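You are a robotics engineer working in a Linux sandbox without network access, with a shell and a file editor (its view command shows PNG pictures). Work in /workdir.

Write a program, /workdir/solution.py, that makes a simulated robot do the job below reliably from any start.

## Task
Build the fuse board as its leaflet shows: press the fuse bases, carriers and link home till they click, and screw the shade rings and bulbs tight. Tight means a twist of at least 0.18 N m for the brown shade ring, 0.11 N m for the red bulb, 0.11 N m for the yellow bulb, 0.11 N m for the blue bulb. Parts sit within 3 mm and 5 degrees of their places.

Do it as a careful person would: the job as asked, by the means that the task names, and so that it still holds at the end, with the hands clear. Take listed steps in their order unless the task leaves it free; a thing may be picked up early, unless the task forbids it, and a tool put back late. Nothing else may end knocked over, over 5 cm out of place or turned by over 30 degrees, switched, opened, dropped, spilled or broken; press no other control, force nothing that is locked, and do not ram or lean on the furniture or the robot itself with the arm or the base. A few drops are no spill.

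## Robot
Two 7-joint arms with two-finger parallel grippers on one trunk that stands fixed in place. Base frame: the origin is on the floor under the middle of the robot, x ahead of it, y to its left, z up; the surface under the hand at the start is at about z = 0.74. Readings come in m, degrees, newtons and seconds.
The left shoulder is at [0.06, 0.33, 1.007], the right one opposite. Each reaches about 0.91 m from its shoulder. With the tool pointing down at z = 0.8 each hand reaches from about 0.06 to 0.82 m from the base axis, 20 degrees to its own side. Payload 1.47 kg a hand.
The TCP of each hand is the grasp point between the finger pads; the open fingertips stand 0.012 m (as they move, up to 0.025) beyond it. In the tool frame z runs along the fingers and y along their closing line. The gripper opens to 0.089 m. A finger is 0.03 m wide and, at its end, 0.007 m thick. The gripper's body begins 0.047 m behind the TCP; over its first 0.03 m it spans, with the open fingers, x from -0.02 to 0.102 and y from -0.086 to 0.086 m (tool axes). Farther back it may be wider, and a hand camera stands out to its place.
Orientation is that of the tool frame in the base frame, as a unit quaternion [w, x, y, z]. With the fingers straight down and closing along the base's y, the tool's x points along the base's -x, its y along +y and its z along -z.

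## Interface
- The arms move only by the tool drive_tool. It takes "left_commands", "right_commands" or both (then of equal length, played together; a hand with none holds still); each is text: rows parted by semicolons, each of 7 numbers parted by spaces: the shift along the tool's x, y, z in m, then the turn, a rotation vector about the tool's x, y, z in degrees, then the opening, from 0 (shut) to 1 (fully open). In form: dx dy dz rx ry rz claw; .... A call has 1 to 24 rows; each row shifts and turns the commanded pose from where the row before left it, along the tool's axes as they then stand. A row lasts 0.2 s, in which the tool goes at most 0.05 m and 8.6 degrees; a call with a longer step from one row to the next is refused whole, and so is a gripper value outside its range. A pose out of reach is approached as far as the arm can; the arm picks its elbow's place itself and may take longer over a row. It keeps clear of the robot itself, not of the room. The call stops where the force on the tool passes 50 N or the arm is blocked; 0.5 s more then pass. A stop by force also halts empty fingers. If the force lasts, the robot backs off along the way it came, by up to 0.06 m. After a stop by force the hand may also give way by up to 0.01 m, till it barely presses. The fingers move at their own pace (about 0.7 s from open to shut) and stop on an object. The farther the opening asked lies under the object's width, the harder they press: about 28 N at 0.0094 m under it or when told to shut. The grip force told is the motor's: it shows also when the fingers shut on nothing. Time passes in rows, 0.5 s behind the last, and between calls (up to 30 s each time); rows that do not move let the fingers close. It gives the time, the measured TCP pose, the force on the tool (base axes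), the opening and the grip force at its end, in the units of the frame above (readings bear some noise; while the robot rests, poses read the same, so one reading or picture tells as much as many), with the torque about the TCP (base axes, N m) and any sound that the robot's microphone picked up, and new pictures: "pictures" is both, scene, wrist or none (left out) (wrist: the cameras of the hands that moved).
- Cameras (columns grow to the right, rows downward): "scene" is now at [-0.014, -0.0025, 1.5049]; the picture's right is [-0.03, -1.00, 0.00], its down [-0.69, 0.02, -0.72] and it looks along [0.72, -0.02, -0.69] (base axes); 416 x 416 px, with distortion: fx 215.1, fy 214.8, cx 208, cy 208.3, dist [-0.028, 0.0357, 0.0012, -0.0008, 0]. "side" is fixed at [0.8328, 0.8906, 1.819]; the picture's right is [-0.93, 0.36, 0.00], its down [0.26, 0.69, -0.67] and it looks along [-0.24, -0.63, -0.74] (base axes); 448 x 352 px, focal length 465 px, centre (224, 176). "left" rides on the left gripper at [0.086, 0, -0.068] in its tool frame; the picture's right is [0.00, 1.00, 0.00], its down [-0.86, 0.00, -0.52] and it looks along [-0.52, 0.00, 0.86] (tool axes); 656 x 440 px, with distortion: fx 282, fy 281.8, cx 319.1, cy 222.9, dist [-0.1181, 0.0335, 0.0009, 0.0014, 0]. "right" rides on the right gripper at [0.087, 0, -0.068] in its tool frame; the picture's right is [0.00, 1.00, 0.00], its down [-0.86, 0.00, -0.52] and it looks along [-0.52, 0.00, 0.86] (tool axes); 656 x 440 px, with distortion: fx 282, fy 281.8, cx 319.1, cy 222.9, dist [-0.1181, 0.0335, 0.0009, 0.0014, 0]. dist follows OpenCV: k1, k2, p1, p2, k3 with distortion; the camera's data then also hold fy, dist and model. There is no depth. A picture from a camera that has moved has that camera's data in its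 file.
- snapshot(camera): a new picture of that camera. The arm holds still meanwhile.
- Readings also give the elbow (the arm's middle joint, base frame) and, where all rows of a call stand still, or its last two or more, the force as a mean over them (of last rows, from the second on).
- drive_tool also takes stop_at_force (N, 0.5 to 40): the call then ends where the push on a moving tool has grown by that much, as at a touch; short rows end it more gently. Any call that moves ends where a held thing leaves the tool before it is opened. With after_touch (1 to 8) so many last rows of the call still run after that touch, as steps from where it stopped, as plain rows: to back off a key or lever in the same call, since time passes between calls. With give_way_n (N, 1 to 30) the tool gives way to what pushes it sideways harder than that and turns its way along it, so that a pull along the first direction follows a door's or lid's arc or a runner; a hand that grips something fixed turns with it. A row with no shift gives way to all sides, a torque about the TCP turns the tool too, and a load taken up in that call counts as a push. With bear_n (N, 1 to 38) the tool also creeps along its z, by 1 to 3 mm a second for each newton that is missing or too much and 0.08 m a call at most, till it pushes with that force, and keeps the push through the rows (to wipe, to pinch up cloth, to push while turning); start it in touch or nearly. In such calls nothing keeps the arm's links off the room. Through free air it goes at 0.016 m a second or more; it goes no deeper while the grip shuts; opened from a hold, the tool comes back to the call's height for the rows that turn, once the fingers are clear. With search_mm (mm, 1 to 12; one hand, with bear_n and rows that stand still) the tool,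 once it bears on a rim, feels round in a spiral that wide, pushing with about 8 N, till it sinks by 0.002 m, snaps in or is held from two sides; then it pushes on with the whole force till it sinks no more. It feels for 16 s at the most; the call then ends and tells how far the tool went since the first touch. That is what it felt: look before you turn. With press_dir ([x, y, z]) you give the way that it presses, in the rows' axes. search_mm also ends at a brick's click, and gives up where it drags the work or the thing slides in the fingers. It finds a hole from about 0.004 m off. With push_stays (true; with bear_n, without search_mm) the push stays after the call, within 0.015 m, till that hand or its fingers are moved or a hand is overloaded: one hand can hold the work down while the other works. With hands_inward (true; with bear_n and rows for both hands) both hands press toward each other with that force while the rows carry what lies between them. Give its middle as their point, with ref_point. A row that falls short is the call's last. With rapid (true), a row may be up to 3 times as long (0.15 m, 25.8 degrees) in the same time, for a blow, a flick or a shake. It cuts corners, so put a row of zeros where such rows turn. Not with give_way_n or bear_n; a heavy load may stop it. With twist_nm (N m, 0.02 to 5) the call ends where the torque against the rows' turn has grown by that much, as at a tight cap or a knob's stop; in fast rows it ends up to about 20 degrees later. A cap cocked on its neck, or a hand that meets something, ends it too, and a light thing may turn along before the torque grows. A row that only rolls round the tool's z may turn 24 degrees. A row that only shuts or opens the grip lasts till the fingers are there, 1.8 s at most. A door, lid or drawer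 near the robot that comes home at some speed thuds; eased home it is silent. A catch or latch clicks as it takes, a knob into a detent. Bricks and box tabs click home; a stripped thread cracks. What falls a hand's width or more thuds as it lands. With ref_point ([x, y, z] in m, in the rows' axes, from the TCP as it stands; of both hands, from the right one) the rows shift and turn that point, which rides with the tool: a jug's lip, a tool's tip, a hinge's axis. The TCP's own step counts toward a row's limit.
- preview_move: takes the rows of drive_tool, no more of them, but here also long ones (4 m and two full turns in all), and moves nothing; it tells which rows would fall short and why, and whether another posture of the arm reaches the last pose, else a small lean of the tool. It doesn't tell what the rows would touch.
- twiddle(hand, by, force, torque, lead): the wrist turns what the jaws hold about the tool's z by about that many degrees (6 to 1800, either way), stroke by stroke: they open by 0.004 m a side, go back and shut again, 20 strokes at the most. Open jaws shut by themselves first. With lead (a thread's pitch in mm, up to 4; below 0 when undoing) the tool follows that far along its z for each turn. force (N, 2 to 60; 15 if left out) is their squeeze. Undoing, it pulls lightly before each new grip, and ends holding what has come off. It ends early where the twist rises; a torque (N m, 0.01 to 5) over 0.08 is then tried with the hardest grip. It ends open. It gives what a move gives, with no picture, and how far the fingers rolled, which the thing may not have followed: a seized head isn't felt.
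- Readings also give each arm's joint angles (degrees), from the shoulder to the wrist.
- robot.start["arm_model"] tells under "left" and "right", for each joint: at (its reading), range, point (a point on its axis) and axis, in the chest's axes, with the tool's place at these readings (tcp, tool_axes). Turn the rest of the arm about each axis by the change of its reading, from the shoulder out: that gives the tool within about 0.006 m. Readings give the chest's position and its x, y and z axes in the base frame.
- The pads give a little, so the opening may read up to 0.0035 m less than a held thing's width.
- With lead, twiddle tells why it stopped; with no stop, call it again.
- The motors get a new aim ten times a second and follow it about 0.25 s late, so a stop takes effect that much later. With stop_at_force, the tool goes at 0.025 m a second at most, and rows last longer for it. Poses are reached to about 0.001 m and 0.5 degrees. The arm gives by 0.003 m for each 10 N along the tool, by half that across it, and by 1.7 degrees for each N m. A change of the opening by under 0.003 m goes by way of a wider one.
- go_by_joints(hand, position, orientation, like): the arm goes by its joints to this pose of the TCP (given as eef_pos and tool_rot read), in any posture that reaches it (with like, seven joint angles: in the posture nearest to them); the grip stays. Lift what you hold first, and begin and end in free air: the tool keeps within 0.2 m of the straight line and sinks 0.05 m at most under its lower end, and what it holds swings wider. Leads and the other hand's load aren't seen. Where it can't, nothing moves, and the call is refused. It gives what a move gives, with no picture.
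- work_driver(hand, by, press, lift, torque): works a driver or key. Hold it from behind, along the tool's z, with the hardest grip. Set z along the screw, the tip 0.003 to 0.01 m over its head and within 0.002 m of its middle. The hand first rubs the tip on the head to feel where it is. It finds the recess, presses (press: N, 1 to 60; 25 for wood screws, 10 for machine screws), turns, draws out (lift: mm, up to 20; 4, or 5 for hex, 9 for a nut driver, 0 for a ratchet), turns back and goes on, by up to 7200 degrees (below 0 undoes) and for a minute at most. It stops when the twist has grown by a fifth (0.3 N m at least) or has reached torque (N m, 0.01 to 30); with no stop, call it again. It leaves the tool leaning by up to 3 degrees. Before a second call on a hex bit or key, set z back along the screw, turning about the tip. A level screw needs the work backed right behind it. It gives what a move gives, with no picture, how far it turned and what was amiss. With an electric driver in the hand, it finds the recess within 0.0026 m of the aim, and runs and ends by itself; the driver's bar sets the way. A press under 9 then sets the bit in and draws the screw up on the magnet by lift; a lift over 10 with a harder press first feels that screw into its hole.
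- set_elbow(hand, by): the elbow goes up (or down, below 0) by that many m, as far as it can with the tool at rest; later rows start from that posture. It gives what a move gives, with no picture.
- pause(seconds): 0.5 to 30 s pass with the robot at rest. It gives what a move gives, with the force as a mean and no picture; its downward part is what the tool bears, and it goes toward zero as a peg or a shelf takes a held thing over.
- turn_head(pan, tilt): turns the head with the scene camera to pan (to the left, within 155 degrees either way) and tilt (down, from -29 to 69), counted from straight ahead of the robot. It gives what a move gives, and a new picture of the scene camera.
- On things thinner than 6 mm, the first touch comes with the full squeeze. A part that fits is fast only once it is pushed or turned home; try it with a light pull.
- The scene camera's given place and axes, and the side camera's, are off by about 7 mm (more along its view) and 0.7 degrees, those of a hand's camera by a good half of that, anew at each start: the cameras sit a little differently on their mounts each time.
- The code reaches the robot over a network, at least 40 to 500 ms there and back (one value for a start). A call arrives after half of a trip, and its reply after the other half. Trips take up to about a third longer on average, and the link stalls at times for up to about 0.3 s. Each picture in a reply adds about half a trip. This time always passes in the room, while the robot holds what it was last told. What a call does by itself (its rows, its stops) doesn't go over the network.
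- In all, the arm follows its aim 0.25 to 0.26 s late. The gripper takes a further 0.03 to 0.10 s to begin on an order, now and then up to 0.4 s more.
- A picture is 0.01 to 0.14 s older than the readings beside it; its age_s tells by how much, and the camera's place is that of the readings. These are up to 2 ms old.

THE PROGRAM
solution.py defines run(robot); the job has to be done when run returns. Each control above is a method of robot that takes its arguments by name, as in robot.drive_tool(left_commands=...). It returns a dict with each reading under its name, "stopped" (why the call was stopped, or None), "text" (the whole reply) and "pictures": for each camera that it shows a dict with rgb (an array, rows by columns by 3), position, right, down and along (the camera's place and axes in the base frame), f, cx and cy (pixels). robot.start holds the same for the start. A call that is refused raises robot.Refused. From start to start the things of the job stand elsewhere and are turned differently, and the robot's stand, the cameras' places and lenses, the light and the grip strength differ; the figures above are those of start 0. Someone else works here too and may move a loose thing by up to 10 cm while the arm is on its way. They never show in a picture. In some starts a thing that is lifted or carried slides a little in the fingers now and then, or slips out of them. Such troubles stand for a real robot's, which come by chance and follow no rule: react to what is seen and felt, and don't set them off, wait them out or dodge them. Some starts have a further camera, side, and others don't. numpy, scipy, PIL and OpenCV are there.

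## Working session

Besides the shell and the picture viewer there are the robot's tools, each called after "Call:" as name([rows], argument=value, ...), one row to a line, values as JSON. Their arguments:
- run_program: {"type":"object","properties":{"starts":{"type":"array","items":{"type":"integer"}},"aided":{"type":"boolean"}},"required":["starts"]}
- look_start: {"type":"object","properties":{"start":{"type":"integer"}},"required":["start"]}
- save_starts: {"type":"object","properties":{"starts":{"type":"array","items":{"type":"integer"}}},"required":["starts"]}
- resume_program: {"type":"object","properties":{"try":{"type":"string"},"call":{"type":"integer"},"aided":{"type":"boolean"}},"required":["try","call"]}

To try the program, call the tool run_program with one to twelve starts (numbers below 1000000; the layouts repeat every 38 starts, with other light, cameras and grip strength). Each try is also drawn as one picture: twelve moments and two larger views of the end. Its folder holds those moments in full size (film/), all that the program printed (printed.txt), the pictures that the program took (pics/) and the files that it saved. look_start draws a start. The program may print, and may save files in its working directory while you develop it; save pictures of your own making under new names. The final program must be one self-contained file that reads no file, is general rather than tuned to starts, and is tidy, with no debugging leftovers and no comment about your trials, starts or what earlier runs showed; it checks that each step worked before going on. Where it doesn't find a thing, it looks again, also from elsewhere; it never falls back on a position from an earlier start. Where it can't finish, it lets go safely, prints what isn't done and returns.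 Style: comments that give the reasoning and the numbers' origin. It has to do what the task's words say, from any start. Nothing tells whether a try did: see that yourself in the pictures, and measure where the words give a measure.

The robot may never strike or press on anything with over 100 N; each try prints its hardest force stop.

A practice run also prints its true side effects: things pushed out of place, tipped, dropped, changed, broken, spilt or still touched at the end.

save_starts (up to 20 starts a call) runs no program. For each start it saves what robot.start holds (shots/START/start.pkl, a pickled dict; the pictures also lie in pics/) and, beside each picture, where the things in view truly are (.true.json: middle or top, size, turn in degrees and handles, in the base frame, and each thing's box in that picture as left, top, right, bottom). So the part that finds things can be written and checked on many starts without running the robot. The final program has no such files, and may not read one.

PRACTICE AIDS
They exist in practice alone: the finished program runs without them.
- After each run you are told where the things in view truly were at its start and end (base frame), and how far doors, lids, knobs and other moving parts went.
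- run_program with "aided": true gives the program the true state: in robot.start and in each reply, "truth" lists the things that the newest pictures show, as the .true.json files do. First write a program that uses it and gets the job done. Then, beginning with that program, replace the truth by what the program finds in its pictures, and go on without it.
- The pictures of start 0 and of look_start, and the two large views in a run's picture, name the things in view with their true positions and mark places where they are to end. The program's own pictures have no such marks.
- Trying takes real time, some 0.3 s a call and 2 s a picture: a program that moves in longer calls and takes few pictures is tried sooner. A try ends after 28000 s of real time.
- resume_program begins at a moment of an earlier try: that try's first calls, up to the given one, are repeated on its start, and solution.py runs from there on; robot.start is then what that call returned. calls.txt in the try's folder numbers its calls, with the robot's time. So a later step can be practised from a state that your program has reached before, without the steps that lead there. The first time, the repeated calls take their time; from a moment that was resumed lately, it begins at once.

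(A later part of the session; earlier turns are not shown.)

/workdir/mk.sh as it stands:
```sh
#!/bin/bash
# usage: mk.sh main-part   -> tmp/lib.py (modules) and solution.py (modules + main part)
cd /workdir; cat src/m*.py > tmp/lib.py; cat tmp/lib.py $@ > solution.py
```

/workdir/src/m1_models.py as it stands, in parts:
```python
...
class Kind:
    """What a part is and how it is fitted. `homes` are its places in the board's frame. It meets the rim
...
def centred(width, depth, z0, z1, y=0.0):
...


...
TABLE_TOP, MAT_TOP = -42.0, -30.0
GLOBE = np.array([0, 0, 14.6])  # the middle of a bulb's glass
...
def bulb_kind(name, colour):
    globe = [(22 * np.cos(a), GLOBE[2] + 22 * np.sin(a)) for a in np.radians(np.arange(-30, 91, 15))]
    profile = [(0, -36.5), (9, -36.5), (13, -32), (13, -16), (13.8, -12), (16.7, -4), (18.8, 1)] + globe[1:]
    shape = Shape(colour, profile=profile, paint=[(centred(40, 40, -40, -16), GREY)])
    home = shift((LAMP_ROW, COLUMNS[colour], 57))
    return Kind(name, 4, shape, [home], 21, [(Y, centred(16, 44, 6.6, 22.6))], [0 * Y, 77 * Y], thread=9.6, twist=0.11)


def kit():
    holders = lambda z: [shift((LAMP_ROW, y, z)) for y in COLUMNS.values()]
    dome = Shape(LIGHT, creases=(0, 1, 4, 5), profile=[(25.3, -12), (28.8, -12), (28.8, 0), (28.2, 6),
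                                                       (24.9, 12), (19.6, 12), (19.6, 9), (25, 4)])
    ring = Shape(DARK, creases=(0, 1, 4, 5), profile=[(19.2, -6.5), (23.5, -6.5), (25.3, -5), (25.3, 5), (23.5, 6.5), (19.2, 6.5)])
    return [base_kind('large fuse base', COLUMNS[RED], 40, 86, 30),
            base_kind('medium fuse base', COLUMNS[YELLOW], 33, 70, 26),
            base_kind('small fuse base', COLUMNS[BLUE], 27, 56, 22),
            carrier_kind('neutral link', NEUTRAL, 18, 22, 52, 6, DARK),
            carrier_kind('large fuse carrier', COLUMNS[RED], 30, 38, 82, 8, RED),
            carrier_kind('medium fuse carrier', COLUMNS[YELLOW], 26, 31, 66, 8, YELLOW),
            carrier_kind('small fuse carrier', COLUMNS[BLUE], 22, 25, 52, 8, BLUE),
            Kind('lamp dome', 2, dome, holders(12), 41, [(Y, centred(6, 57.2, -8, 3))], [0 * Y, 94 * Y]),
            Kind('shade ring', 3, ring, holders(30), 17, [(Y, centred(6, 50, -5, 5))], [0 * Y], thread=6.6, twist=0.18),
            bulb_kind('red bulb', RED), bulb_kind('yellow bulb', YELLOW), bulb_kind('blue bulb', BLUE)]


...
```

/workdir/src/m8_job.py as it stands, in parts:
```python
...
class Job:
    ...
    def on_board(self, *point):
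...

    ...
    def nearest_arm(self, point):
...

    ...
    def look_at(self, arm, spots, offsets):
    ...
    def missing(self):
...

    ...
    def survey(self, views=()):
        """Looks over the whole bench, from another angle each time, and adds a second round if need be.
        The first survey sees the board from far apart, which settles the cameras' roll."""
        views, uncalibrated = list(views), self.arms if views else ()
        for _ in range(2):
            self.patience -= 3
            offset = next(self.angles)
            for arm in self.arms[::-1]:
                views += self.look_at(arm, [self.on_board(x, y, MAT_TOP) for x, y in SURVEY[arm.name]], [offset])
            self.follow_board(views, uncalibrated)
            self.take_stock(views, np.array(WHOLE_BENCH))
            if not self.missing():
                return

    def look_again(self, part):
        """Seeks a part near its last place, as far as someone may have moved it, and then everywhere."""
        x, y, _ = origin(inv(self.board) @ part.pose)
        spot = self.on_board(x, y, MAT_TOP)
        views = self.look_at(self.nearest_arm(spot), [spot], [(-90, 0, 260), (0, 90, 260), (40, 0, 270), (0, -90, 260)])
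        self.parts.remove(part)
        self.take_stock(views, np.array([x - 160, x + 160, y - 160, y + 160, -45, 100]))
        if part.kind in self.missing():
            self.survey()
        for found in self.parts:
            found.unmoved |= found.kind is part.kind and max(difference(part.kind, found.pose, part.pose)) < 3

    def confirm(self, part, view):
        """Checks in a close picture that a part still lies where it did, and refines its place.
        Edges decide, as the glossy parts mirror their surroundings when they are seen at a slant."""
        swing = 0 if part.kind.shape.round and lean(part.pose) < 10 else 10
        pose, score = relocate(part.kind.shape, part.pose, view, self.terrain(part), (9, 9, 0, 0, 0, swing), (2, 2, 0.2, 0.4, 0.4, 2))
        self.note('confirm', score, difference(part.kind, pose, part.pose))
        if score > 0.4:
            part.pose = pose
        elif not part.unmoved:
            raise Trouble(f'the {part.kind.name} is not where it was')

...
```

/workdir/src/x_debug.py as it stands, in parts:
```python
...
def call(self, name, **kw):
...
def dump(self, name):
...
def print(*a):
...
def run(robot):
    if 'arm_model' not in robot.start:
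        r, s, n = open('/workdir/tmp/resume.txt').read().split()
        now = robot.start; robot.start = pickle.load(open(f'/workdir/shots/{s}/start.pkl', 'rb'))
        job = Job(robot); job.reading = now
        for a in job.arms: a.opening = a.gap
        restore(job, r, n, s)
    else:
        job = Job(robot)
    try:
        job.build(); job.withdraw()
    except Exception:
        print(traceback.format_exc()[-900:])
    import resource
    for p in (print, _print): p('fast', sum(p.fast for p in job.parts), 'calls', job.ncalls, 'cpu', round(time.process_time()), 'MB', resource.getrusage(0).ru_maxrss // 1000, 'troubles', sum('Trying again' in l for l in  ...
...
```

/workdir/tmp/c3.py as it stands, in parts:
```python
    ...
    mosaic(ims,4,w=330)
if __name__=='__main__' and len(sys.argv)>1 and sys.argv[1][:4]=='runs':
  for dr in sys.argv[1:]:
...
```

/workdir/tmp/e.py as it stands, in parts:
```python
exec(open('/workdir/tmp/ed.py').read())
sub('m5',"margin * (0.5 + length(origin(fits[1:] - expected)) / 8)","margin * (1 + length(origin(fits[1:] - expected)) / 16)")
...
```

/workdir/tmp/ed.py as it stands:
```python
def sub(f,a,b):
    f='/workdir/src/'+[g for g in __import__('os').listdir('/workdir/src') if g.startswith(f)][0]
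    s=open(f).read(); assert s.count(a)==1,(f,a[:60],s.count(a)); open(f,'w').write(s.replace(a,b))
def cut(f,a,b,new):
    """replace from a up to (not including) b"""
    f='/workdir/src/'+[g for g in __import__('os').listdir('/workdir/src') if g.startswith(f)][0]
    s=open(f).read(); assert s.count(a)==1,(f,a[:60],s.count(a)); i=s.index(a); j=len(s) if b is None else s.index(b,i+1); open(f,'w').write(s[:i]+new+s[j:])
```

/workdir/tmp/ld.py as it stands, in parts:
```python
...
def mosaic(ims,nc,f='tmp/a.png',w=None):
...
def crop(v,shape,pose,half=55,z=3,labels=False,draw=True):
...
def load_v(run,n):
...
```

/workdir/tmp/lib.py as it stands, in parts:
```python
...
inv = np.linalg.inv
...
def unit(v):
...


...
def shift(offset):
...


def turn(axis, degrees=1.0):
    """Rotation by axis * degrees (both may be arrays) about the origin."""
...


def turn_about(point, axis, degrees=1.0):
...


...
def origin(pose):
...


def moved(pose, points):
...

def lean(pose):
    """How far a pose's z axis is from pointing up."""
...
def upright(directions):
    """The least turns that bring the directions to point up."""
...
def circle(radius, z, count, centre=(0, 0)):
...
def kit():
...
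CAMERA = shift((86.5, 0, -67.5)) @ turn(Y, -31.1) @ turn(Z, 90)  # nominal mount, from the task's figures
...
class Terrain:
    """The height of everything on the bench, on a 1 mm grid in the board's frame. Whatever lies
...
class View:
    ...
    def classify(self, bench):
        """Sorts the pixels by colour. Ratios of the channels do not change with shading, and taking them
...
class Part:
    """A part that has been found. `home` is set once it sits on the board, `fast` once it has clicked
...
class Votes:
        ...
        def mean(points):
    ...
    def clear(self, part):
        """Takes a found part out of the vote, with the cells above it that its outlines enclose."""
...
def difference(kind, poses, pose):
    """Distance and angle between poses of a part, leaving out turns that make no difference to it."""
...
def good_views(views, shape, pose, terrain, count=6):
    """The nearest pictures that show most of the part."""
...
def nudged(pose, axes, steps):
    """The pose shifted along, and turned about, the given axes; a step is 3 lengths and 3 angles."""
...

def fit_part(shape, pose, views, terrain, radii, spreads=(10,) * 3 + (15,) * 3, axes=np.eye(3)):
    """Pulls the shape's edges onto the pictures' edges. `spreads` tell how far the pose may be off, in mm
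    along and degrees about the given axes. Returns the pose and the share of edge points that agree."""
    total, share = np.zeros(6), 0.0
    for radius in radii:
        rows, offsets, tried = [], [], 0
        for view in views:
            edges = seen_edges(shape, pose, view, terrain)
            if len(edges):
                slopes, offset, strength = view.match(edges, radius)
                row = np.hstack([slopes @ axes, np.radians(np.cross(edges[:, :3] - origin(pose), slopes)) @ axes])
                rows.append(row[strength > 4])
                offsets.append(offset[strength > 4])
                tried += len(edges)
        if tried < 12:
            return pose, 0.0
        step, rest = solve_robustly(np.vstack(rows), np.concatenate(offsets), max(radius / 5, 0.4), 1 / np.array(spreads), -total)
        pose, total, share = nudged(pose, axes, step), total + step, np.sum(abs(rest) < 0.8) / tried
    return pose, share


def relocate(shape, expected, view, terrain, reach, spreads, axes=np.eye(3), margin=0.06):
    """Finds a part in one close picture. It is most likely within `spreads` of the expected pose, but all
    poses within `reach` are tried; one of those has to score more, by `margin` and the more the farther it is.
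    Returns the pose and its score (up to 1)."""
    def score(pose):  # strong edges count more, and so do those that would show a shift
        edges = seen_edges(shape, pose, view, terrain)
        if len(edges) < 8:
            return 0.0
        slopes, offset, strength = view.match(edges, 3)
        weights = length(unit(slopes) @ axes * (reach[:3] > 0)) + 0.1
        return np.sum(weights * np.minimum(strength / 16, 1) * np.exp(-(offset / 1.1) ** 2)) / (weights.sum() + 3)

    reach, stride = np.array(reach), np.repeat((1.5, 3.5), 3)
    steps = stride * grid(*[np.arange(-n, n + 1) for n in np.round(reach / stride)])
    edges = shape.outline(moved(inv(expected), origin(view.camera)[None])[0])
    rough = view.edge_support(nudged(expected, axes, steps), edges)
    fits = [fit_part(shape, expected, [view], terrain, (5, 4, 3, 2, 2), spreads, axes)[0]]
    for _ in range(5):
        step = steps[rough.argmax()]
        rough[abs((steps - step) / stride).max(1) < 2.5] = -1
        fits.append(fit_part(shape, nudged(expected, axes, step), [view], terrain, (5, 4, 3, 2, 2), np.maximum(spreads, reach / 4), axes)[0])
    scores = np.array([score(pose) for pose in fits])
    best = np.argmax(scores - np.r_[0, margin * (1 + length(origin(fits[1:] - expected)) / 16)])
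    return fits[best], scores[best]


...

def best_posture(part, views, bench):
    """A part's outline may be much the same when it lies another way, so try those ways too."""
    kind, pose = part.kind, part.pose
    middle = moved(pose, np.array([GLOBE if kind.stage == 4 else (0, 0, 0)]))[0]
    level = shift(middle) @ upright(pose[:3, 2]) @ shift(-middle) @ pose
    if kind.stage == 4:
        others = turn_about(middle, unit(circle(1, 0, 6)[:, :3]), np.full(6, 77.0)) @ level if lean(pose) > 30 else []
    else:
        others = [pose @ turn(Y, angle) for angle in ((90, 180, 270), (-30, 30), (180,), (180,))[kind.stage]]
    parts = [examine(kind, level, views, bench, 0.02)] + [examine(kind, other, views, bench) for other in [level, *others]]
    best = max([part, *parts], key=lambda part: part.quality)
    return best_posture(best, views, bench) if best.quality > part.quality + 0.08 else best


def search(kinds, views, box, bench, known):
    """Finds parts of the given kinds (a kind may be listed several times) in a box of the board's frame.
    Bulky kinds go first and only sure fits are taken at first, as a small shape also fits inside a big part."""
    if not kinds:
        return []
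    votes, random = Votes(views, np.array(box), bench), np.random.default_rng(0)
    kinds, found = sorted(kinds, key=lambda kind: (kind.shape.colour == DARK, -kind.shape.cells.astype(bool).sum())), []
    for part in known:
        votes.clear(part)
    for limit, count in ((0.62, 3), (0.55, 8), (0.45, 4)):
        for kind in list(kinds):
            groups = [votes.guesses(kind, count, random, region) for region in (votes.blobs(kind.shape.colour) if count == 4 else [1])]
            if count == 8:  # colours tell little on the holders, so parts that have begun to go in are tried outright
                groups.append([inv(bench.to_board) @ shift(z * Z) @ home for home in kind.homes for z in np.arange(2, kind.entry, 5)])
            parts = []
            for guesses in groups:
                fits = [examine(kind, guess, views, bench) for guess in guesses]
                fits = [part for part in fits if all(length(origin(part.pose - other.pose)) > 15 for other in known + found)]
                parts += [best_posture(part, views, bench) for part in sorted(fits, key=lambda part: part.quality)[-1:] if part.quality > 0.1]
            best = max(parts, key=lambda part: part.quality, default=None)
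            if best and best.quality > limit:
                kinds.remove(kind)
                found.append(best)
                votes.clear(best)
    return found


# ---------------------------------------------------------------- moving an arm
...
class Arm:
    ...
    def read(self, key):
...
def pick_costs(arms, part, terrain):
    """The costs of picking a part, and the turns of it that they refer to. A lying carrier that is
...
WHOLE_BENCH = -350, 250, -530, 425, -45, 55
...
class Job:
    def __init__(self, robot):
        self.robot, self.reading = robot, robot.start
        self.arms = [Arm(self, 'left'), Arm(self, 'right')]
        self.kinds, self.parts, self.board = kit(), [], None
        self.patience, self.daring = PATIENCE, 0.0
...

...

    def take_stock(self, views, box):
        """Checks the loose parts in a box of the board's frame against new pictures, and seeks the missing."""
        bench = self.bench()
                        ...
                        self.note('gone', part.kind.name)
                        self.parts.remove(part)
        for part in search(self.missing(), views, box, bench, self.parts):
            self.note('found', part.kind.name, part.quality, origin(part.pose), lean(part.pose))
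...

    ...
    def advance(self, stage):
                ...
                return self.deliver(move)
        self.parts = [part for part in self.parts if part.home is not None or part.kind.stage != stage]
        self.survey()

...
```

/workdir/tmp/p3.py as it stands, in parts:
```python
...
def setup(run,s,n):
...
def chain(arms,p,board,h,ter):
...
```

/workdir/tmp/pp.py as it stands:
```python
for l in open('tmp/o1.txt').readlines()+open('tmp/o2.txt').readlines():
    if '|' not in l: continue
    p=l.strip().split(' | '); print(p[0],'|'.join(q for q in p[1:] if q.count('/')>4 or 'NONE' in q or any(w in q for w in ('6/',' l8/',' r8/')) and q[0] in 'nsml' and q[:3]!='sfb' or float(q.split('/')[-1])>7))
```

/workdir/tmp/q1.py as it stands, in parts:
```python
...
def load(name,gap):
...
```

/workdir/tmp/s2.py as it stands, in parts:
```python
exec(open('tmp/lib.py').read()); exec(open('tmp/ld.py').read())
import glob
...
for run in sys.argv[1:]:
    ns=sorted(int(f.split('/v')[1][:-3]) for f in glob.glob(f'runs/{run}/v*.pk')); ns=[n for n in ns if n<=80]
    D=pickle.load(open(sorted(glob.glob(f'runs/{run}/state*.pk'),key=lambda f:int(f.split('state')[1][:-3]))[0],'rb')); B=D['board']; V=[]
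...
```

View /workdir/tmp/a.png

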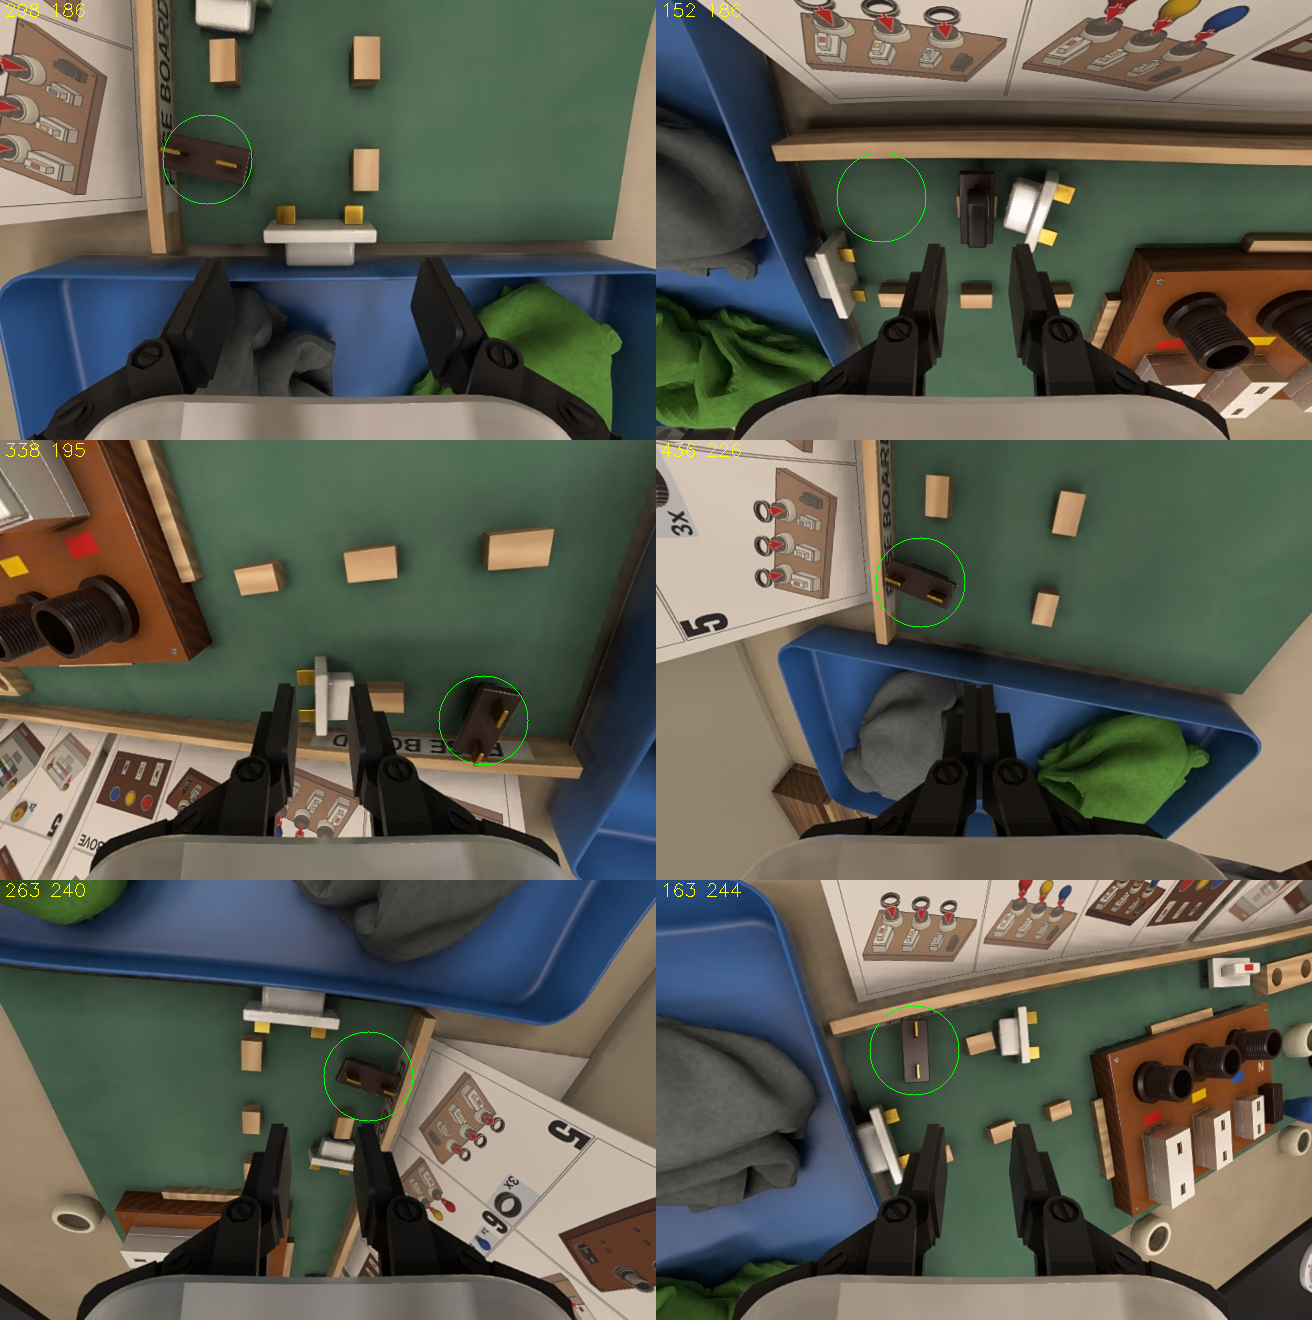

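```bash
cd /workdir; cat > tmp/s3.py <<'E'
exec(open('tmp/lib.py').read()); exec(open('tmp/ld.py').read())
import glob
K={k.name:k for k in kit()}
def replay(run,lo,hi,name,P,verbose=True,half=160):
    ns=[n for n in sorted(int(f.split('/v')[1][:-3]) for f in glob.glob(f'runs/{run}/v*.pk')) if lo<=n<=hi]
    V=[load_v(run,n) for n in ns]; d=V[-1].d; B=d['board']; P=np.array(P,float)
    parts=[Part(K[n],p) for n,p,h in d['parts'] if h or n!=name]; bench=Terrain(B,[Part(K[n],p) for n,p,h in d['parts'] if h])
    for v in V: v.classify(bench)
    x,y,_=moved(inv(B),P[None])[0]; box=np.array([x-half,x+half,y-half,y+half,-45,100]) if half else np.array(WHOLE_BENCH)
    global examine
    ex=examine
    def spy(kind,guess,*a,**k):
        p=ex(kind,guess,*a,**k)
        if verbose and hasattr(p,'info'): print('  guess',origin(guess).round(),round(lean(guess)),'->',origin(p.pose).round(),round(lean(p.pose)),'q %.2f'%p.quality,p.info)
        return p
    examine=spy; found=search([K[name]],V,box,bench,parts); examine=ex
    print(run,ns[0],ns[-1],[(origin(p.pose).round(),round(lean(p.pose)),round(p.quality,2),p.info) for p in found])
    return V,bench,found
if __name__=='__main__' and len(sys.argv)>1:
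    V,bench,found=replay(sys.argv[1],int(sys.argv[2]),int(sys.argv[3]),sys.argv[4],eval(sys.argv[5]))
E
python tmp/s3.py 025_start17 156 171 "neutral link" "(735,398,770)" | tail -40
```

```text
  guess [736. 398. 759.] 16 -> [739. 400. 761.] 24 q 0.00 [  0.43   0.16   0.01 -19.5    4.  ]
  guess [736. 400. 762.] 16 -> [736. 398. 773.] 13 q 0.31 [0.45 0.19 0.   2.01 4.  ]
  guess [735. 394. 774.] 106 -> [733. 395. 770.] 119 q 0.05 [ 0.33 -0.18  0.01  4.57  4.  ]
  guess [736. 398. 773.] 0 -> [737. 397. 776.] 0 q 0.31 [ 0.42  0.21  0.   -3.01  4.  ]
  guess [736. 398. 773.] 0 -> [738. 397. 778.] 9 q 0.17 [0.37 0.14 0.01 6.25 4.  ]
  guess [736. 398. 773.] 42 -> [738. 399. 777.] 19 q 0.11 [ 0.35 -0.    0.02  6.79  4.  ]
  guess [736. 398. 773.] 20 -> [737. 397. 772.] 25 q 0.30 [0.44 0.25 0.   2.98 4.  ]
  guess [736. 398. 760.] 15 -> [738. 399. 765.] 22 q 0.00 [  0.41   0.21   0.   -12.08   4.  ]
  guess [736. 401. 762.] 16 -> [738. 401. 762.] 8 q 0.00 [  0.41   0.18   0.01 -10.4    4.  ]
  guess [735. 394. 777.] 111 -> [734. 393. 773.] 128 q 0.03 [ 0.28 -0.2   0.    6.54  4.  ]
  guess [734. 394. 774.] 99 -> [734. 396. 780.] 94 q 0.00 [ 0.31 -0.36  0.02 17.78  4.  ]
  guess [736. 403. 769.] 98 -> [738. 400. 771.] 83 q 0.00 [ 0.27 -0.15  0.03 -9.56  4.  ]
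  guess [742. 398. 759.] 4 -> [741. 397. 761.] 13 q 0.00 [  0.37   0.09   0.01 -22.79   4.  ]
  guess [733. 402. 774.] 115 -> [734. 399. 784.] 109 q 0.00 [ 0.28 -0.37  0.04 18.33  4.  ]
  guess [749. 394. 779.] 113 -> [752. 393. 782.] 118 q 0.00 [  0.24  -0.32   0.02 -18.48   4.  ]
  guess [736. 398. 760.] 16 -> [737. 399. 763.] 24 q 0.07 [ 0.41  0.19  0.01 -7.38  4.  ]
  guess [736. 402. 762.] 16 -> [738. 401. 762.] 9 q 0.00 [  0.42   0.18   0.01 -10.31   4.  ]
  guess [734. 394. 777.] 111 -> [734. 393. 773.] 126 q 0.03 [ 0.3  -0.2   0.01  5.48  4.  ]
  guess [734. 393. 776.] 94 -> [733. 396. 779.] 93 q 0.00 [ 0.32 -0.35  0.02 14.97  4.  ]
  guess [705. 457. 758.] 3 -> [708. 460. 761.] 14 q 0.00 [  0.28  -0.12   0.   -44.27   4.  ]
  guess [704. 455. 757.] 119 -> [704. 456. 748.] 139 q 0.00 [  0.36  -0.46   0.01 -66.52   3.  ]
  guess [688. 457. 766.] 98 -> [688. 460. 761.] 104 q 0.00 [  0.38   0.02   0.04 -57.24   3.  ]
  guess [706. 457. 756.] 8 -> [708. 460. 760.] 17 q 0.00 [  0.29  -0.12   0.   -49.71   4.  ]
025_start17 160 169 []
```

```bash
cd /workdir; cat > tmp/e1.py <<'E'
exec(open('/workdir/tmp/ed.py').read())
cut('m5', "def best_posture(", "    best = max([part, *parts]", '''def best_posture(part, views, bench):
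    """A part's outline may be much the same when it lies another way, so try those ways too."""
    kind, pose = part.kind, part.pose
    pivot = GLOBE if kind.stage == 4 else kind.shape.boxes[0, 4:].mean() * Z if kind.stage == 1 else 0 * Z  # its bulkiest bit
    middle, flip = moved(pose, pivot[None])[0], turn_about(pivot, Y, 180)
    level = pose @ flip if lean(pose) > 90 and not kind.shape.round else pose
    level = shift(middle) @ upright(level[:3, 2]) @ shift(-middle) @ level
    if kind.stage == 4:
        others = turn_about(middle, unit(circle(1, 0, 6)[:, :3]), np.full(6, 77.0)) @ level if lean(pose) > 30 else []
    else:
        others = pose @ turn_about(pivot, Y, ((90, 180, 270), (-30, 30, 180), (180,), (180,))[kind.stage])
    parts = [examine(kind, flat, views, bench, 0.02) for flat in [level] + [level @ flip] * (kind.stage == 1)]
    parts += [examine(kind, other, views, bench) for other in [level, *others]]
''')
sub('m5', "def search(kinds, views, box, bench, known):", "def search(kinds, views, box, bench, known, lost=()):")
sub('m5', """    Bulky kinds go first and only sure fits are taken at first, as a small shape also fits inside a big part.\"\"\"""",
"""    Bulky kinds go first and only sure fits are taken at first, as a small shape also fits inside a big part.
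    The last places of parts that were `lost` are tried as well.\"\"\"""")
sub('m5', "            parts = []\n            for guesses in groups:\n", "            parts = []\n            for guesses in groups + [[part.pose for part in lost if part.kind is kind][-2:]]:\n")
sub('m5', "spreads=(10,) * 3 + (15,) * 3, axes=np.eye(3)):", "spreads, axes=np.eye(3), start=np.zeros(6)):")
sub('m5', """    along and degrees about the given axes. Returns the pose and the share of edge points that agree.\"\"\"
    total, share = np.zeros(6), 0.0
""", """    along and degrees about the given axes, and `start` where to begin. What the pictures leave open stays as
    it was. Returns the pose and the share of edge points that agree.\"\"\"
    pose, total, share = nudged(pose, axes, start), start, 0.0
""")
sub('m5', "fit_part(shape, nudged(expected, axes, step), [view], terrain, (5, 4, 3, 2, 2), np.maximum(spreads, reach / 4), axes)[0]", "fit_part(shape, expected, [view], terrain, (5, 4, 3, 2, 2), np.maximum(spreads, reach / 4), axes, step)[0]")
sub('m8', "bench, self.parts):", "bench, self.parts, self.lost):")
sub('m8', "                        self.parts.remove(part)\n", "                        self.lose(part)\n")
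sub('m8', "        self.parts.remove(part)\n        self.take_stock", "        self.lose(part)\n        self.take_stock")
sub('m8', "    def take_stock(self", "    def lose(self, part):\n        self.parts.remove(part)\n        self.lost.append(part)\n\n    def take_stock(self")
sub('m8', "self.kinds, self.parts, self.board = kit(), [], None", "self.kinds, self.parts, self.lost, self.board = kit(), [], [], None")
sub('m8', """        self.parts = [part for part in self.parts if part.home is not None or part.kind.stage != stage]
""", """        for part in loose:
            if part.kind.stage == stage:
                self.lose(part)
""")
sub('m1', """    return Kind(name, 4, shape, [home], 21, [(Y, centred(16, 44, 6.6, 22.6))], [0 * Y, 77 * Y], thread=9.6, twist=0.11)
""", """    faces = [(Y, centred(16, 44, 6.6, 22.6)), (Y, centred(8, 26, -32, -18))]  # the cap serves where the glass is hemmed in
    kind = Kind(name, 4, shape, [home], 21, faces, [0 * Y, 77 * Y], thread=9.6, twist=0.11)
    sight = unit(origin(kind.grips['tool'] @ CAMERA) - GLOBE)[:, 2]  # seen from within 35 degrees of its axis, a bulb's tilt does not show
    kind.grips['cost'] += np.interp(sight, (0.7, 0.85), (0, 2.5)) + (kind.grips['width'] < 30)
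    return kind
""")
E
python tmp/e1.py; ./mk.sh src/x_debug.py; python - <<'E'
import sys; sys.argv=['x']
exec(open('tmp/s3.py').read())
replay('025_start17',156,171,"neutral link",(735,398,770),False)
replay('025_start17',508,522,"neutral link",(354,56,757),False)
V,bench,found=replay('025_start20',0,80,"red bulb",(773,-439,759),False)
pickle.dump(found[0].pose,open('tmp/bulb20.pk','wb'))
g=K['red bulb'].grips; print(len(g),[(w,(g['width']==w).sum(),g['cost'][g['width']==w].min()) for w in np.unique(g['width'])])
E
```

```text
025_start17 160 169 []
025_start17 512 521 [(array([354.,  55., 759.]), 180, np.float64(0.76), array([0.84, 0.32, 0.  , 1.35, 4.  ]))]
025_start20 9 80 []Traceback (most recent call last):
  File "<stdin>", line 6, in <module>
IndexError: list index out of range
```

```bash
cd /workdir; python tmp/s3.py 025_start17 156 171 "neutral link" "(735,398,770)" | head -14; python tmp/s3.py 025_start20 0 80 "red bulb" "(773,-439,759)" | head -14
```

```text
  guess [736. 398. 759.] 16 -> [739. 400. 761.] 24 q 0.00 [  0.43   0.16   0.01 -19.5    4.  ]
  guess [736. 400. 762.] 16 -> [736. 398. 773.] 13 q 0.31 [0.45 0.19 0.   2.01 4.  ]
  guess [735. 394. 774.] 106 -> [733. 395. 770.] 119 q 0.05 [ 0.33 -0.18  0.01  4.57  4.  ]
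  guess [735. 398. 773.] 0 -> [736. 397. 777.] 0 q 0.26 [0.46 0.22 0.   7.84 4.  ]
  guess [735. 398. 767.] 180 -> [735. 398. 769.] 180 q 0.57 [ 0.69  0.26  0.   -0.05  4.  ]
  guess [735. 398. 773.] 0 -> [736. 398. 777.] 7 q 0.22 [0.41 0.2  0.01 6.72 4.  ]
  guess [736. 400. 772.] 42 -> [737. 399. 776.] 24 q 0.08 [ 0.34 -0.05  0.03  5.5   4.  ]
  guess [735. 397. 773.] 20 -> [737. 397. 772.] 26 q 0.34 [0.49 0.25 0.   1.75 4.  ]
  guess [735. 397. 767.] 167 -> [735. 398. 769.] 178 q 0.47 [ 0.73  0.27  0.   -0.39  4.  ]
  guess [735. 398. 775.] 0 -> [736. 397. 777.] 0 q 0.26 [0.44 0.22 0.   7.91 4.  ]
  guess [735. 398. 769.] 180 -> [735. 398. 769.] 180 q 0.58 [ 0.69  0.26  0.   -0.05  4.  ]
  guess [735. 398. 775.] 0 -> [735. 397. 776.] 0 q 0.23 [0.41 0.23 0.   7.   4.  ]
  guess [734. 397. 770.] 150 -> [735. 399. 769.] 178 q 0.48 [ 0.74  0.27  0.   -0.54  4.  ]
  guess [735. 400. 770.] 150 -> [736. 400. 773.] 157 q 0.20 [0.49 0.09 0.02 3.28 4.  ]
  guess [ 762. -449.  777.] 10 -> [ 762. -448.  778.] 17 q 0.15 [0.29 0.18 0.   0.3  3.  ]
  guess [ 765. -449.  776.] 15 -> [ 763. -448.  777.] 18 q 0.15 [ 0.29  0.19  0.01 -0.04  3.  ]
  guess [ 758. -448.  795.] 5 -> [ 763. -454.  776.] 12 q 0.13 [ 0.28  0.2   0.1  -0.87  2.  ]
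  guess [ 762. -444.  777.] 0 -> [ 762. -444.  779.] 0 q 0.20 [0.29 0.18 0.04 2.06 3.  ]
  guess [ 762. -444.  777.] 0 -> [ 761. -443.  779.] 9 q 0.15 [0.33 0.15 0.01 2.08 3.  ]
  guess [ 765. -448.  776.] 10 -> [ 762. -448.  778.] 16 q 0.15 [0.29 0.18 0.   0.79 3.  ]
  guess [ 765. -448.  776.] 12 -> [ 762. -448.  778.] 17 q 0.16 [0.3  0.18 0.   0.47 3.  ]
  guess [ 758. -449.  794.] 4 -> [ 764. -456.  773.] 14 q 0.12 [ 0.3   0.22  0.1  -4.08  2.  ]
  guess [ 771. -462.  757.] 76 -> [ 773. -469.  761.] 91 q 0.32 [ 0.48  0.2   0.07 -0.77  3.  ]
  guess [ 752. -445.  819.] 14 -> [ 754. -446.  812.] 13 q 0.05 [ 0.18  0.03  0.   34.85  2.  ]
  guess [ 774. -440.  756.] 75 -> [ 775. -439.  752.] 68 q 0.00 [  0.65   0.32   0.01 -11.15   2.  ]
  guess [ 746. -441.  845.] 5 -> [ 749. -443.  834.] 4 q 0.03 [ 0.14 -0.    0.01 57.3   2.  ]
  guess [ 755. -435.  818.] 87 -> [ 758. -438.  813.] 105 q 0.11 [ 0.27  0.15  0.   47.09  2.  ]
  guess [ 769. -441.  758.] 77 -> [ 772. -446.  755.] 71 q 0.14 [ 0.69  0.23  0.   -7.37  4.  ]
```

```bash
cd /workdir; python - <<'E'
import sys; sys.argv=['x']
exec(open('tmp/s3.py').read())
V,bench,found=replay('025_start20',0,80,"red bulb",(773,-439,759),False)
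k=K['red bulb']; ims=[]
for yaw in (-75,-90,-105):
    g=shift((773,-439,759))@turn(Z,yaw)@turn(Y,77)
    p=examine(k,g,V,bench); print(yaw,origin(p.pose),lean(p.pose),p.pose[:3,2],p.quality,p.info)
    if yaw==-90: q=p
print(origin(inv(bench.to_board)), moved(bench.to_board,moved(q.pose,GLOBE[None])))
for v in good_views(V,k.shape,q.pose,bench): ims.append(crop(v,k.shape,q.pose,45,3)); ims.append(crop(v,k.shape,q.pose,45,3,True,False))
mosaic(ims,4)
E
```

```text
025_start20 9 80 []
-75 [ 772.31 -437.92  756.33] 71.21252243088094 [ 0.07 -0.94  0.32] 0.2417749963184176 [ 0.53  0.28  0.01 -5.61  3.  ]
-90 [ 775.48 -439.62  752.03] 60.77435777740167 [-0.11 -0.87  0.49] 0.0 [  0.58   0.29   0.01 -14.44   3.  ]
-105 [ 772.51 -445.15  754.27] 67.0242859474923 [-0.13 -0.91  0.39] 0.0 [ 0.65  0.28  0.   -9.57  3.  ]
[582.99   5.22 782.07] [[ 189.32 -458.1   -22.92]]
```

View /workdir/tmp/a.png

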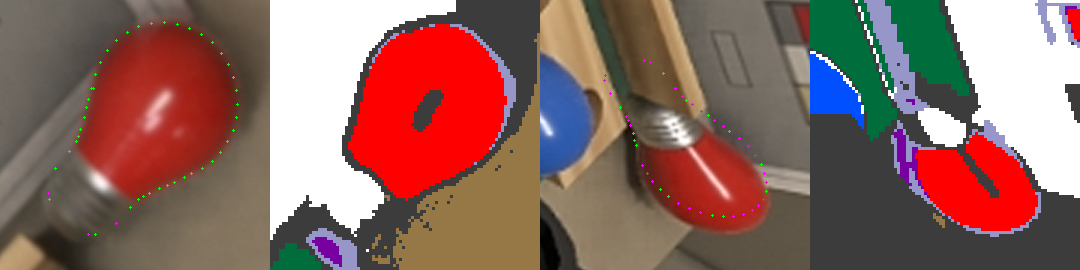

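```bash
cd /workdir; cat > tmp/e1.py <<'E'
exec(open('/workdir/tmp/ed.py').read())
sub('m5', "known, lost=()):", "known, leads):")
sub('m5', "    The last places of parts that were `lost` are tried as well.", "    `leads` are parts that were lost or seen too faintly; their places are tried too, and new ones are added.")
sub('m5', "[[part.pose for part in lost if part.kind is kind][-2:]]", "[[part.pose for part in leads if part.kind is kind][-2:]]")
sub('m5', "                votes.clear(best)\n", "                votes.clear(best)\n            elif best:\n                leads.append(best)\n")
s=open('src/m8_job.py').read().replace('self.lost','self.leads'); open('src/m8_job.py','w').write(s)
cut('m8', "            self.take_stock(views, np.array(WHOLE_BENCH))", "    def confirm(", '''            self.take_stock(views, np.array(WHOLE_BENCH))
            for lead in {lead.kind: lead for lead in self.leads}.values():
                if lead.kind in self.missing():
                    self.seek_near(lead)
            if not self.missing():
                return

    def seek_near(self, lead):
        """Looks closely, from four sides, at a place and as far round it as someone may have moved a part."""
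        x, y, _ = origin(inv(self.board) @ lead.pose)
        spot = self.on_board(x, y, MAT_TOP)
        views = self.look_at(self.nearest_arm(spot), [spot], [(-90, 0, 260), (0, 90, 260), (40, 0, 270), (0, -90, 260)])
        if lead in self.parts:
            self.lose(lead)
        self.take_stock(views, np.array([x - 160, x + 160, y - 160, y + 160, -45, 100]))

    def look_again(self, part):
        """Seeks a part near its last place, and then everywhere."""
        self.seek_near(part)
        if part.kind in self.missing():
            self.survey()
        for found in self.parts:
            found.unmoved |= found.kind is part.kind and max(difference(part.kind, found.pose, part.pose)) < 3

''')
E
python tmp/e1.py; ./mk.sh src/x_debug.py; sed -i 's/box,bench,parts); examine=ex/box,bench,parts,[]); examine=ex/' tmp/s3.py; python - <<'E'
import sys; sys.argv=['x']
exec(open('tmp/s3.py').read())
replay('025_start17',156,171,"neutral link",(735,398,770),False)
for lo,hi in ((0,130),(756,860),(860,960),(960,1060)):
    V,bench,found=replay('025_start20',lo,hi,"red bulb",(773,-439,759),False)
    if found: pickle.dump(found[0].pose,open('tmp/bulb20.pk','wb')); print(found[0].pose[:3,2])
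g=K['red bulb'].grips; print(len(g),[(w,(g['width']==w).sum(),g['cost'][g['width']==w].min()) for w in np.unique(g['width'])])
E
```

```text
025_start17 160 169 [(array([735., 398., 769.]), 180, np.float64(0.58), array([ 0.69,  0.26,  0.  , -0.02,  4.  ]))]
025_start20 9 130 []
025_start20 758 857 [(array([ 773., -438.,  758.]), 77, np.float64(0.51), array([ 0.69,  0.22,  0.  , -0.85,  6.  ]))]
[-0.04 -0.97  0.23]
025_start20 862 960 [(array([ 773., -438.,  758.]), 76, np.float64(0.53), array([ 0.71,  0.23,  0.  , -1.82,  6.  ]))]
[-0.04 -0.97  0.25]
025_start20 960 1059 [(array([ 773., -438.,  759.]), 76, np.float64(0.56), array([ 0.75,  0.22,  0.  , -0.82,  6.  ]))]
[-0.04 -0.97  0.24]
1118 [(np.float64(26.0), np.int64(370), np.float64(1.0035)), (np.float64(44.0), np.int64(748), np.float64(0.007000000000000099))]
```

```bash
cd /workdir; cat > tmp/r1.py <<'E'
exec(open('tmp/p3.py').read().split("if __name__")[0])
board,parts,arms=setup('025',20,755); k=KN['red bulb']; p=Part(k,pickle.load(open('tmp/bulb20.pk','rb')))
for daring in (0,1.5,3):
    ter=Terrain(board,parts,daring); t=time.time()
    c=pick_costs(arms,p,ter)[0].min(-1); g=k.grips
    for w in np.unique(g['width']): print(w,np.isfinite(c[:,g['width']==w]).sum(1),c[:,g['width']==w].min(1))
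    print(chain(arms,p,board,k.homes[0],ter),time.time()-t)
board,parts,arms=setup('025',17,1117); p=[q for q in parts if q.kind is k][0]; print(chain(arms,p,board,k.homes[0],Terrain(board,[q for q in parts if q is not p])))
E
python tmp/r1.py; cat tmp/allp.sh tmp/all7.sh
```

```text
26.0 [0 0] [inf inf]
44.0 [0 0] [inf inf]
 NONE(l76 [ 191. -442.  -23.]) 0.39429688453674316
26.0 [0 0] [inf inf]
44.0 [0 0] [inf inf]
 NONE(l76 [ 191. -442.  -23.]) 0.18246006965637207
26.0 [0 0] [inf inf]
44.0 [0 2] [ inf 7.06]
 r44/55>120/16.2 l44/37>40/2.4 19.516547679901123
 r44/20>20/2.6
cd /workdir; ./mk.sh src/x_debug.py; (python3 tmp/p1.py 0 1 2 3 4 5 6 7 8 > tmp/o1.txt 2>&1 &  python3 tmp/p1.py 9 10 11 12 16 18 27 33 35 > tmp/o2.txt 2>&1; wait); head -1 tmp/o1.txt; python3 tmp/pp.py
cd /workdir; (python3 tmp/a7.py 0 1 2 3 4 5 6 7 8 > tmp/o1.txt 2>&1 &  python3 tmp/a7.py 9 10 11 12 16 18 27 33 35 > tmp/o2.txt 2>&1; wait); cat tmp/o1.txt tmp/o2.txt | head -70
```

```bash
cd /workdir; echo "025 20 755" > tmp/resume.txt; ls shots/20/start.pkl shots/17/start.pkl; sed -n 755p runs/025_start20/calls.txt; python -c "import solution"
```

```text
shots/17/start.pkl
shots/20/start.pkl
755 1338.0 s snapshot
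```

Call:
resume_program(try="025_start20", call=755, aided=true)

```text
start 20: the program ran to its end; ended at 1338 s after 0 calls; force stops 0; side effects: none; picture: runs/026_start20/film.png
truly, at the start (base frame, m): cream lamp dome middle [0.42, -0.334, 0.759], turned 171.0 degrees; cream lamp dome middle [0.519, -0.269, 0.764], turned 0.0 degrees; cream lamp dome middle [0.442, -0.431, 0.752], turned 32.0 degrees; large fuse base middle [0.399, 0.127, 0.761], turned 124.0 degrees; large fuse carrier middle [0.7, 0.213, 0.771], turned -92.0 degrees; brown shade ring middle [0.537, -0.456, 0.746], turned 157.0 degrees; red bulb middle [0.773, -0.439, 0.759], turned -13.0 degrees; medium fuse base middle [0.546, 0.213, 0.765], turned 164.0 degrees; medium fuse carrier middle [0.638, 0.355, 0.773], turned -90.0 degrees; brown shade ring middle [0.599, -0.198, 0.758], turned 165.0 degrees; yellow bulb middle [0.576, -0.364, 0.789], turned -128.0 degrees; small fuse base middle [0.736, 0.332, 0.763], turned -4.0 degrees; small fuse carrier middle [0.393, 0.327, 0.752], turned -124.0 degrees; brown shade ring middle [0.445, -0.189, 0.758], turned 4.0 degrees; blue bulb middle [0.654, -0.275, 0.789], turned -59.0 degrees; black neutral link middle [0.608, 0.29, 0.764], turned -28.0 degrees
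truly, at the end (base frame, m): cream lamp dome middle [0.639, 0.022, 0.794], turned -16.0 degrees; cream lamp dome middle [0.639, 0.109, 0.794], turned 54.0 degrees; cream lamp dome middle [0.638, -0.065, 0.794], turned -2.0 degrees; large fuse base middle [0.539, 0.11, 0.797], turned 90.0 degrees; large fuse carrier middle [0.539, 0.11, 0.819], turned -90.0 degrees; brown shade ring middle [0.638, -0.065, 0.812], turned -40.0 degrees; red bulb middle [0.773, -0.439, 0.759], turned -13.0 degrees; medium fuse base middle [0.538, 0.023, 0.795], turned -90.0 degrees; medium fuse carrier middle [0.539, 0.023, 0.815], turned -90.0 degrees; brown shade ring middle [0.639, 0.109, 0.812], turned -24.0 degrees; yellow bulb middle [0.638, 0.022, 0.839], turned 61.0 degrees; small fuse base middle [0.538, -0.064, 0.793], turned -90.0 degrees; small fuse carrier middle [0.538, -0.064, 0.812], turned -90.0 degrees; brown shade ring middle [0.638, 0.022, 0.812], turned -145.0 degrees; blue bulb middle [0.638, -0.065, 0.839], turned 13.0 degrees; black neutral link middle [0.538, -0.123, 0.806], turned -90.0 degrees
fast 0 calls 0 cpu 8 MB 191 troubles 0
```

```bash
cd /workdir; cat runs/026_start20/notes.txt
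```

```text
PRINT Traceback (most recent call last):
  File "solution.py", line 1861, in run
    job.build(); job.withdraw()
    ~~~~~~~~~^^
  File "solution.py", line 1776, in build
    self.find_things()
    ~~~~~~~~~~~~~~~~^^
  File "solution.py", line 1766, in find_things
    scene = self.robot.start['pictures']['scene']
            ~~~~~~~~~~~~~~~~~~~~~~~~~~~~^^^^^^^^^
KeyError: 'scene'

PRINT fast 0 calls 0 cpu 8 MB 191 troubles 0
```

```bash
cd /workdir; python - <<'E'
s=open('src/x_debug.py').read()
s=s.replace("if 'arm_model' not in robot.start:","if robot.start.get('time_s', 1) > 0 or 'scene' not in robot.start.get('pictures', {}):")
s=s.replace("        job = Job(robot); job.reading = now\n","        job = Job(robot); job.reading = now\n        if 'left_eef_pos' not in now: job.call('pause', seconds=0.5)\n")
open('src/x_debug.py','w').write(s)
E
./mk.sh src/x_debug.py; python -c "
import pickle; print(pickle.load(open('shots/20/start.pkl','rb'))['time_s'])"
```

```text
0.0
```

Call:
resume_program(try="025_start20", call=755, aided=true)

```text
start 20: the program ran to its end; ended at 1657 s after 188 calls; force stops 0; side effects: none; picture: runs/027_start20/film.png
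truly, at the start (base frame, m): cream lamp dome middle [0.42, -0.334, 0.759], turned 171.0 degrees; cream lamp dome middle [0.519, -0.269, 0.764], turned 0.0 degrees; cream lamp dome middle [0.442, -0.431, 0.752], turned 32.0 degrees; large fuse base middle [0.399, 0.127, 0.761], turned 124.0 degrees; large fuse carrier middle [0.7, 0.213, 0.771], turned -92.0 degrees; brown shade ring middle [0.537, -0.456, 0.746], turned 157.0 degrees; red bulb middle [0.773, -0.439, 0.759], turned -13.0 degrees; medium fuse base middle [0.546, 0.213, 0.765], turned 164.0 degrees; medium fuse carrier middle [0.638, 0.355, 0.773], turned -90.0 degrees; brown shade ring middle [0.599, -0.198, 0.758], turned 165.0 degrees; yellow bulb middle [0.576, -0.364, 0.789], turned -128.0 degrees; small fuse base middle [0.736, 0.332, 0.763], turned -4.0 degrees; small fuse carrier middle [0.393, 0.327, 0.752], turned -124.0 degrees; brown shade ring middle [0.445, -0.189, 0.758], turned 4.0 degrees; blue bulb middle [0.654, -0.275, 0.789], turned -59.0 degrees; black neutral link middle [0.608, 0.29, 0.764], turned -28.0 degrees
truly, at the end (base frame, m): cream lamp dome middle [0.639, 0.022, 0.794], turned -16.0 degrees; cream lamp dome middle [0.639, 0.109, 0.794], turned 54.0 degrees; cream lamp dome middle [0.637, -0.065, 0.794], turned -2.0 degrees; large fuse base middle [0.538, 0.11, 0.797], turned 90.0 degrees; large fuse carrier middle [0.539, 0.11, 0.819], turned -90.0 degrees; brown shade ring middle [0.638, -0.065, 0.812], turned -40.0 degrees; red bulb middle [0.638, 0.109, 0.839], turned -75.0 degrees; medium fuse base middle [0.538, 0.023, 0.795], turned -90.0 degrees; medium fuse carrier middle [0.538, 0.023, 0.815], turned -90.0 degrees; brown shade ring middle [0.638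, 0.109, 0.812], turned -24.0 degrees; yellow bulb middle [0.638, 0.022, 0.839], turned 61.0 degrees; small fuse base middle [0.538, -0.064, 0.793], turned -90.0 degrees; small fuse carrier middle [0.538, -0.064, 0.812], turned -90.0 degrees; brown shade ring middle [0.638, 0.022, 0.812], turned -145.0 degrees; blue bulb middle [0.638, -0.065, 0.839], turned 13.0 degrees; black neutral link middle [0.537, -0.123, 0.806], turned -90.0 degrees
fast 16 calls 943 cpu 47 MB 354 troubles 0
```

```bash
cd /workdir; cat runs/027_start20/notes.txt | cut -c1-160
```

```text
804 board 0.80 [-0.42 -0.16 -0.  ] 0.02
856 board 0.80 [ 0.04 -0.02 -0.  ] -0.04
856 found red bulb 0.57 [ 771.29 -438.02  759.71] 83.19
856 move red bulb right 26.00 48.81 130.00 True 16.31 1.50
862 confirm 0.60 (0.87 2.03)
865 gap -0.40
871 grip 0.66 [0.76 0.34 0.29] [-1.14  0.76  1.35]
873 down [0.56 0.71 2.71]
875 move red bulb right 44.00 47.00 30.00 False 3.20 0.00
881 confirm 0.61 (5.37 4.21)
884 gap -1.00
890 grip 0.60 [-1.76  0.12  7.13] [ 0.13 -6.21 -0.09]
893 grip 0.65 [-0.07 -0.01 -0.11] [ 0.01 -0.11 -0.  ]
895 lowered [-0.36  0.57  0.18] [ 0.1 -0.3  0.5]
896 start 7 False 0.02 [ 2.4  2.9 -0.6]
898 strokes left 21 0.00
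935 twists 750.00 0.01 [-0.2   0.16  0.19  0.22  0.19  0.19  0.2   0.36  0.23  0.24  0.26  0.41] [ 1.2  0.2 -0.1]
936 turned 855.00 56.20
941 board 0.80 [ 0.47  0.11 -0.  ] 0.05
941 seat 0.61 [-0.  -0.   0.6] 0.01
PRINT fast 16 calls 943 cpu 47 MB 354 troubles 0
```

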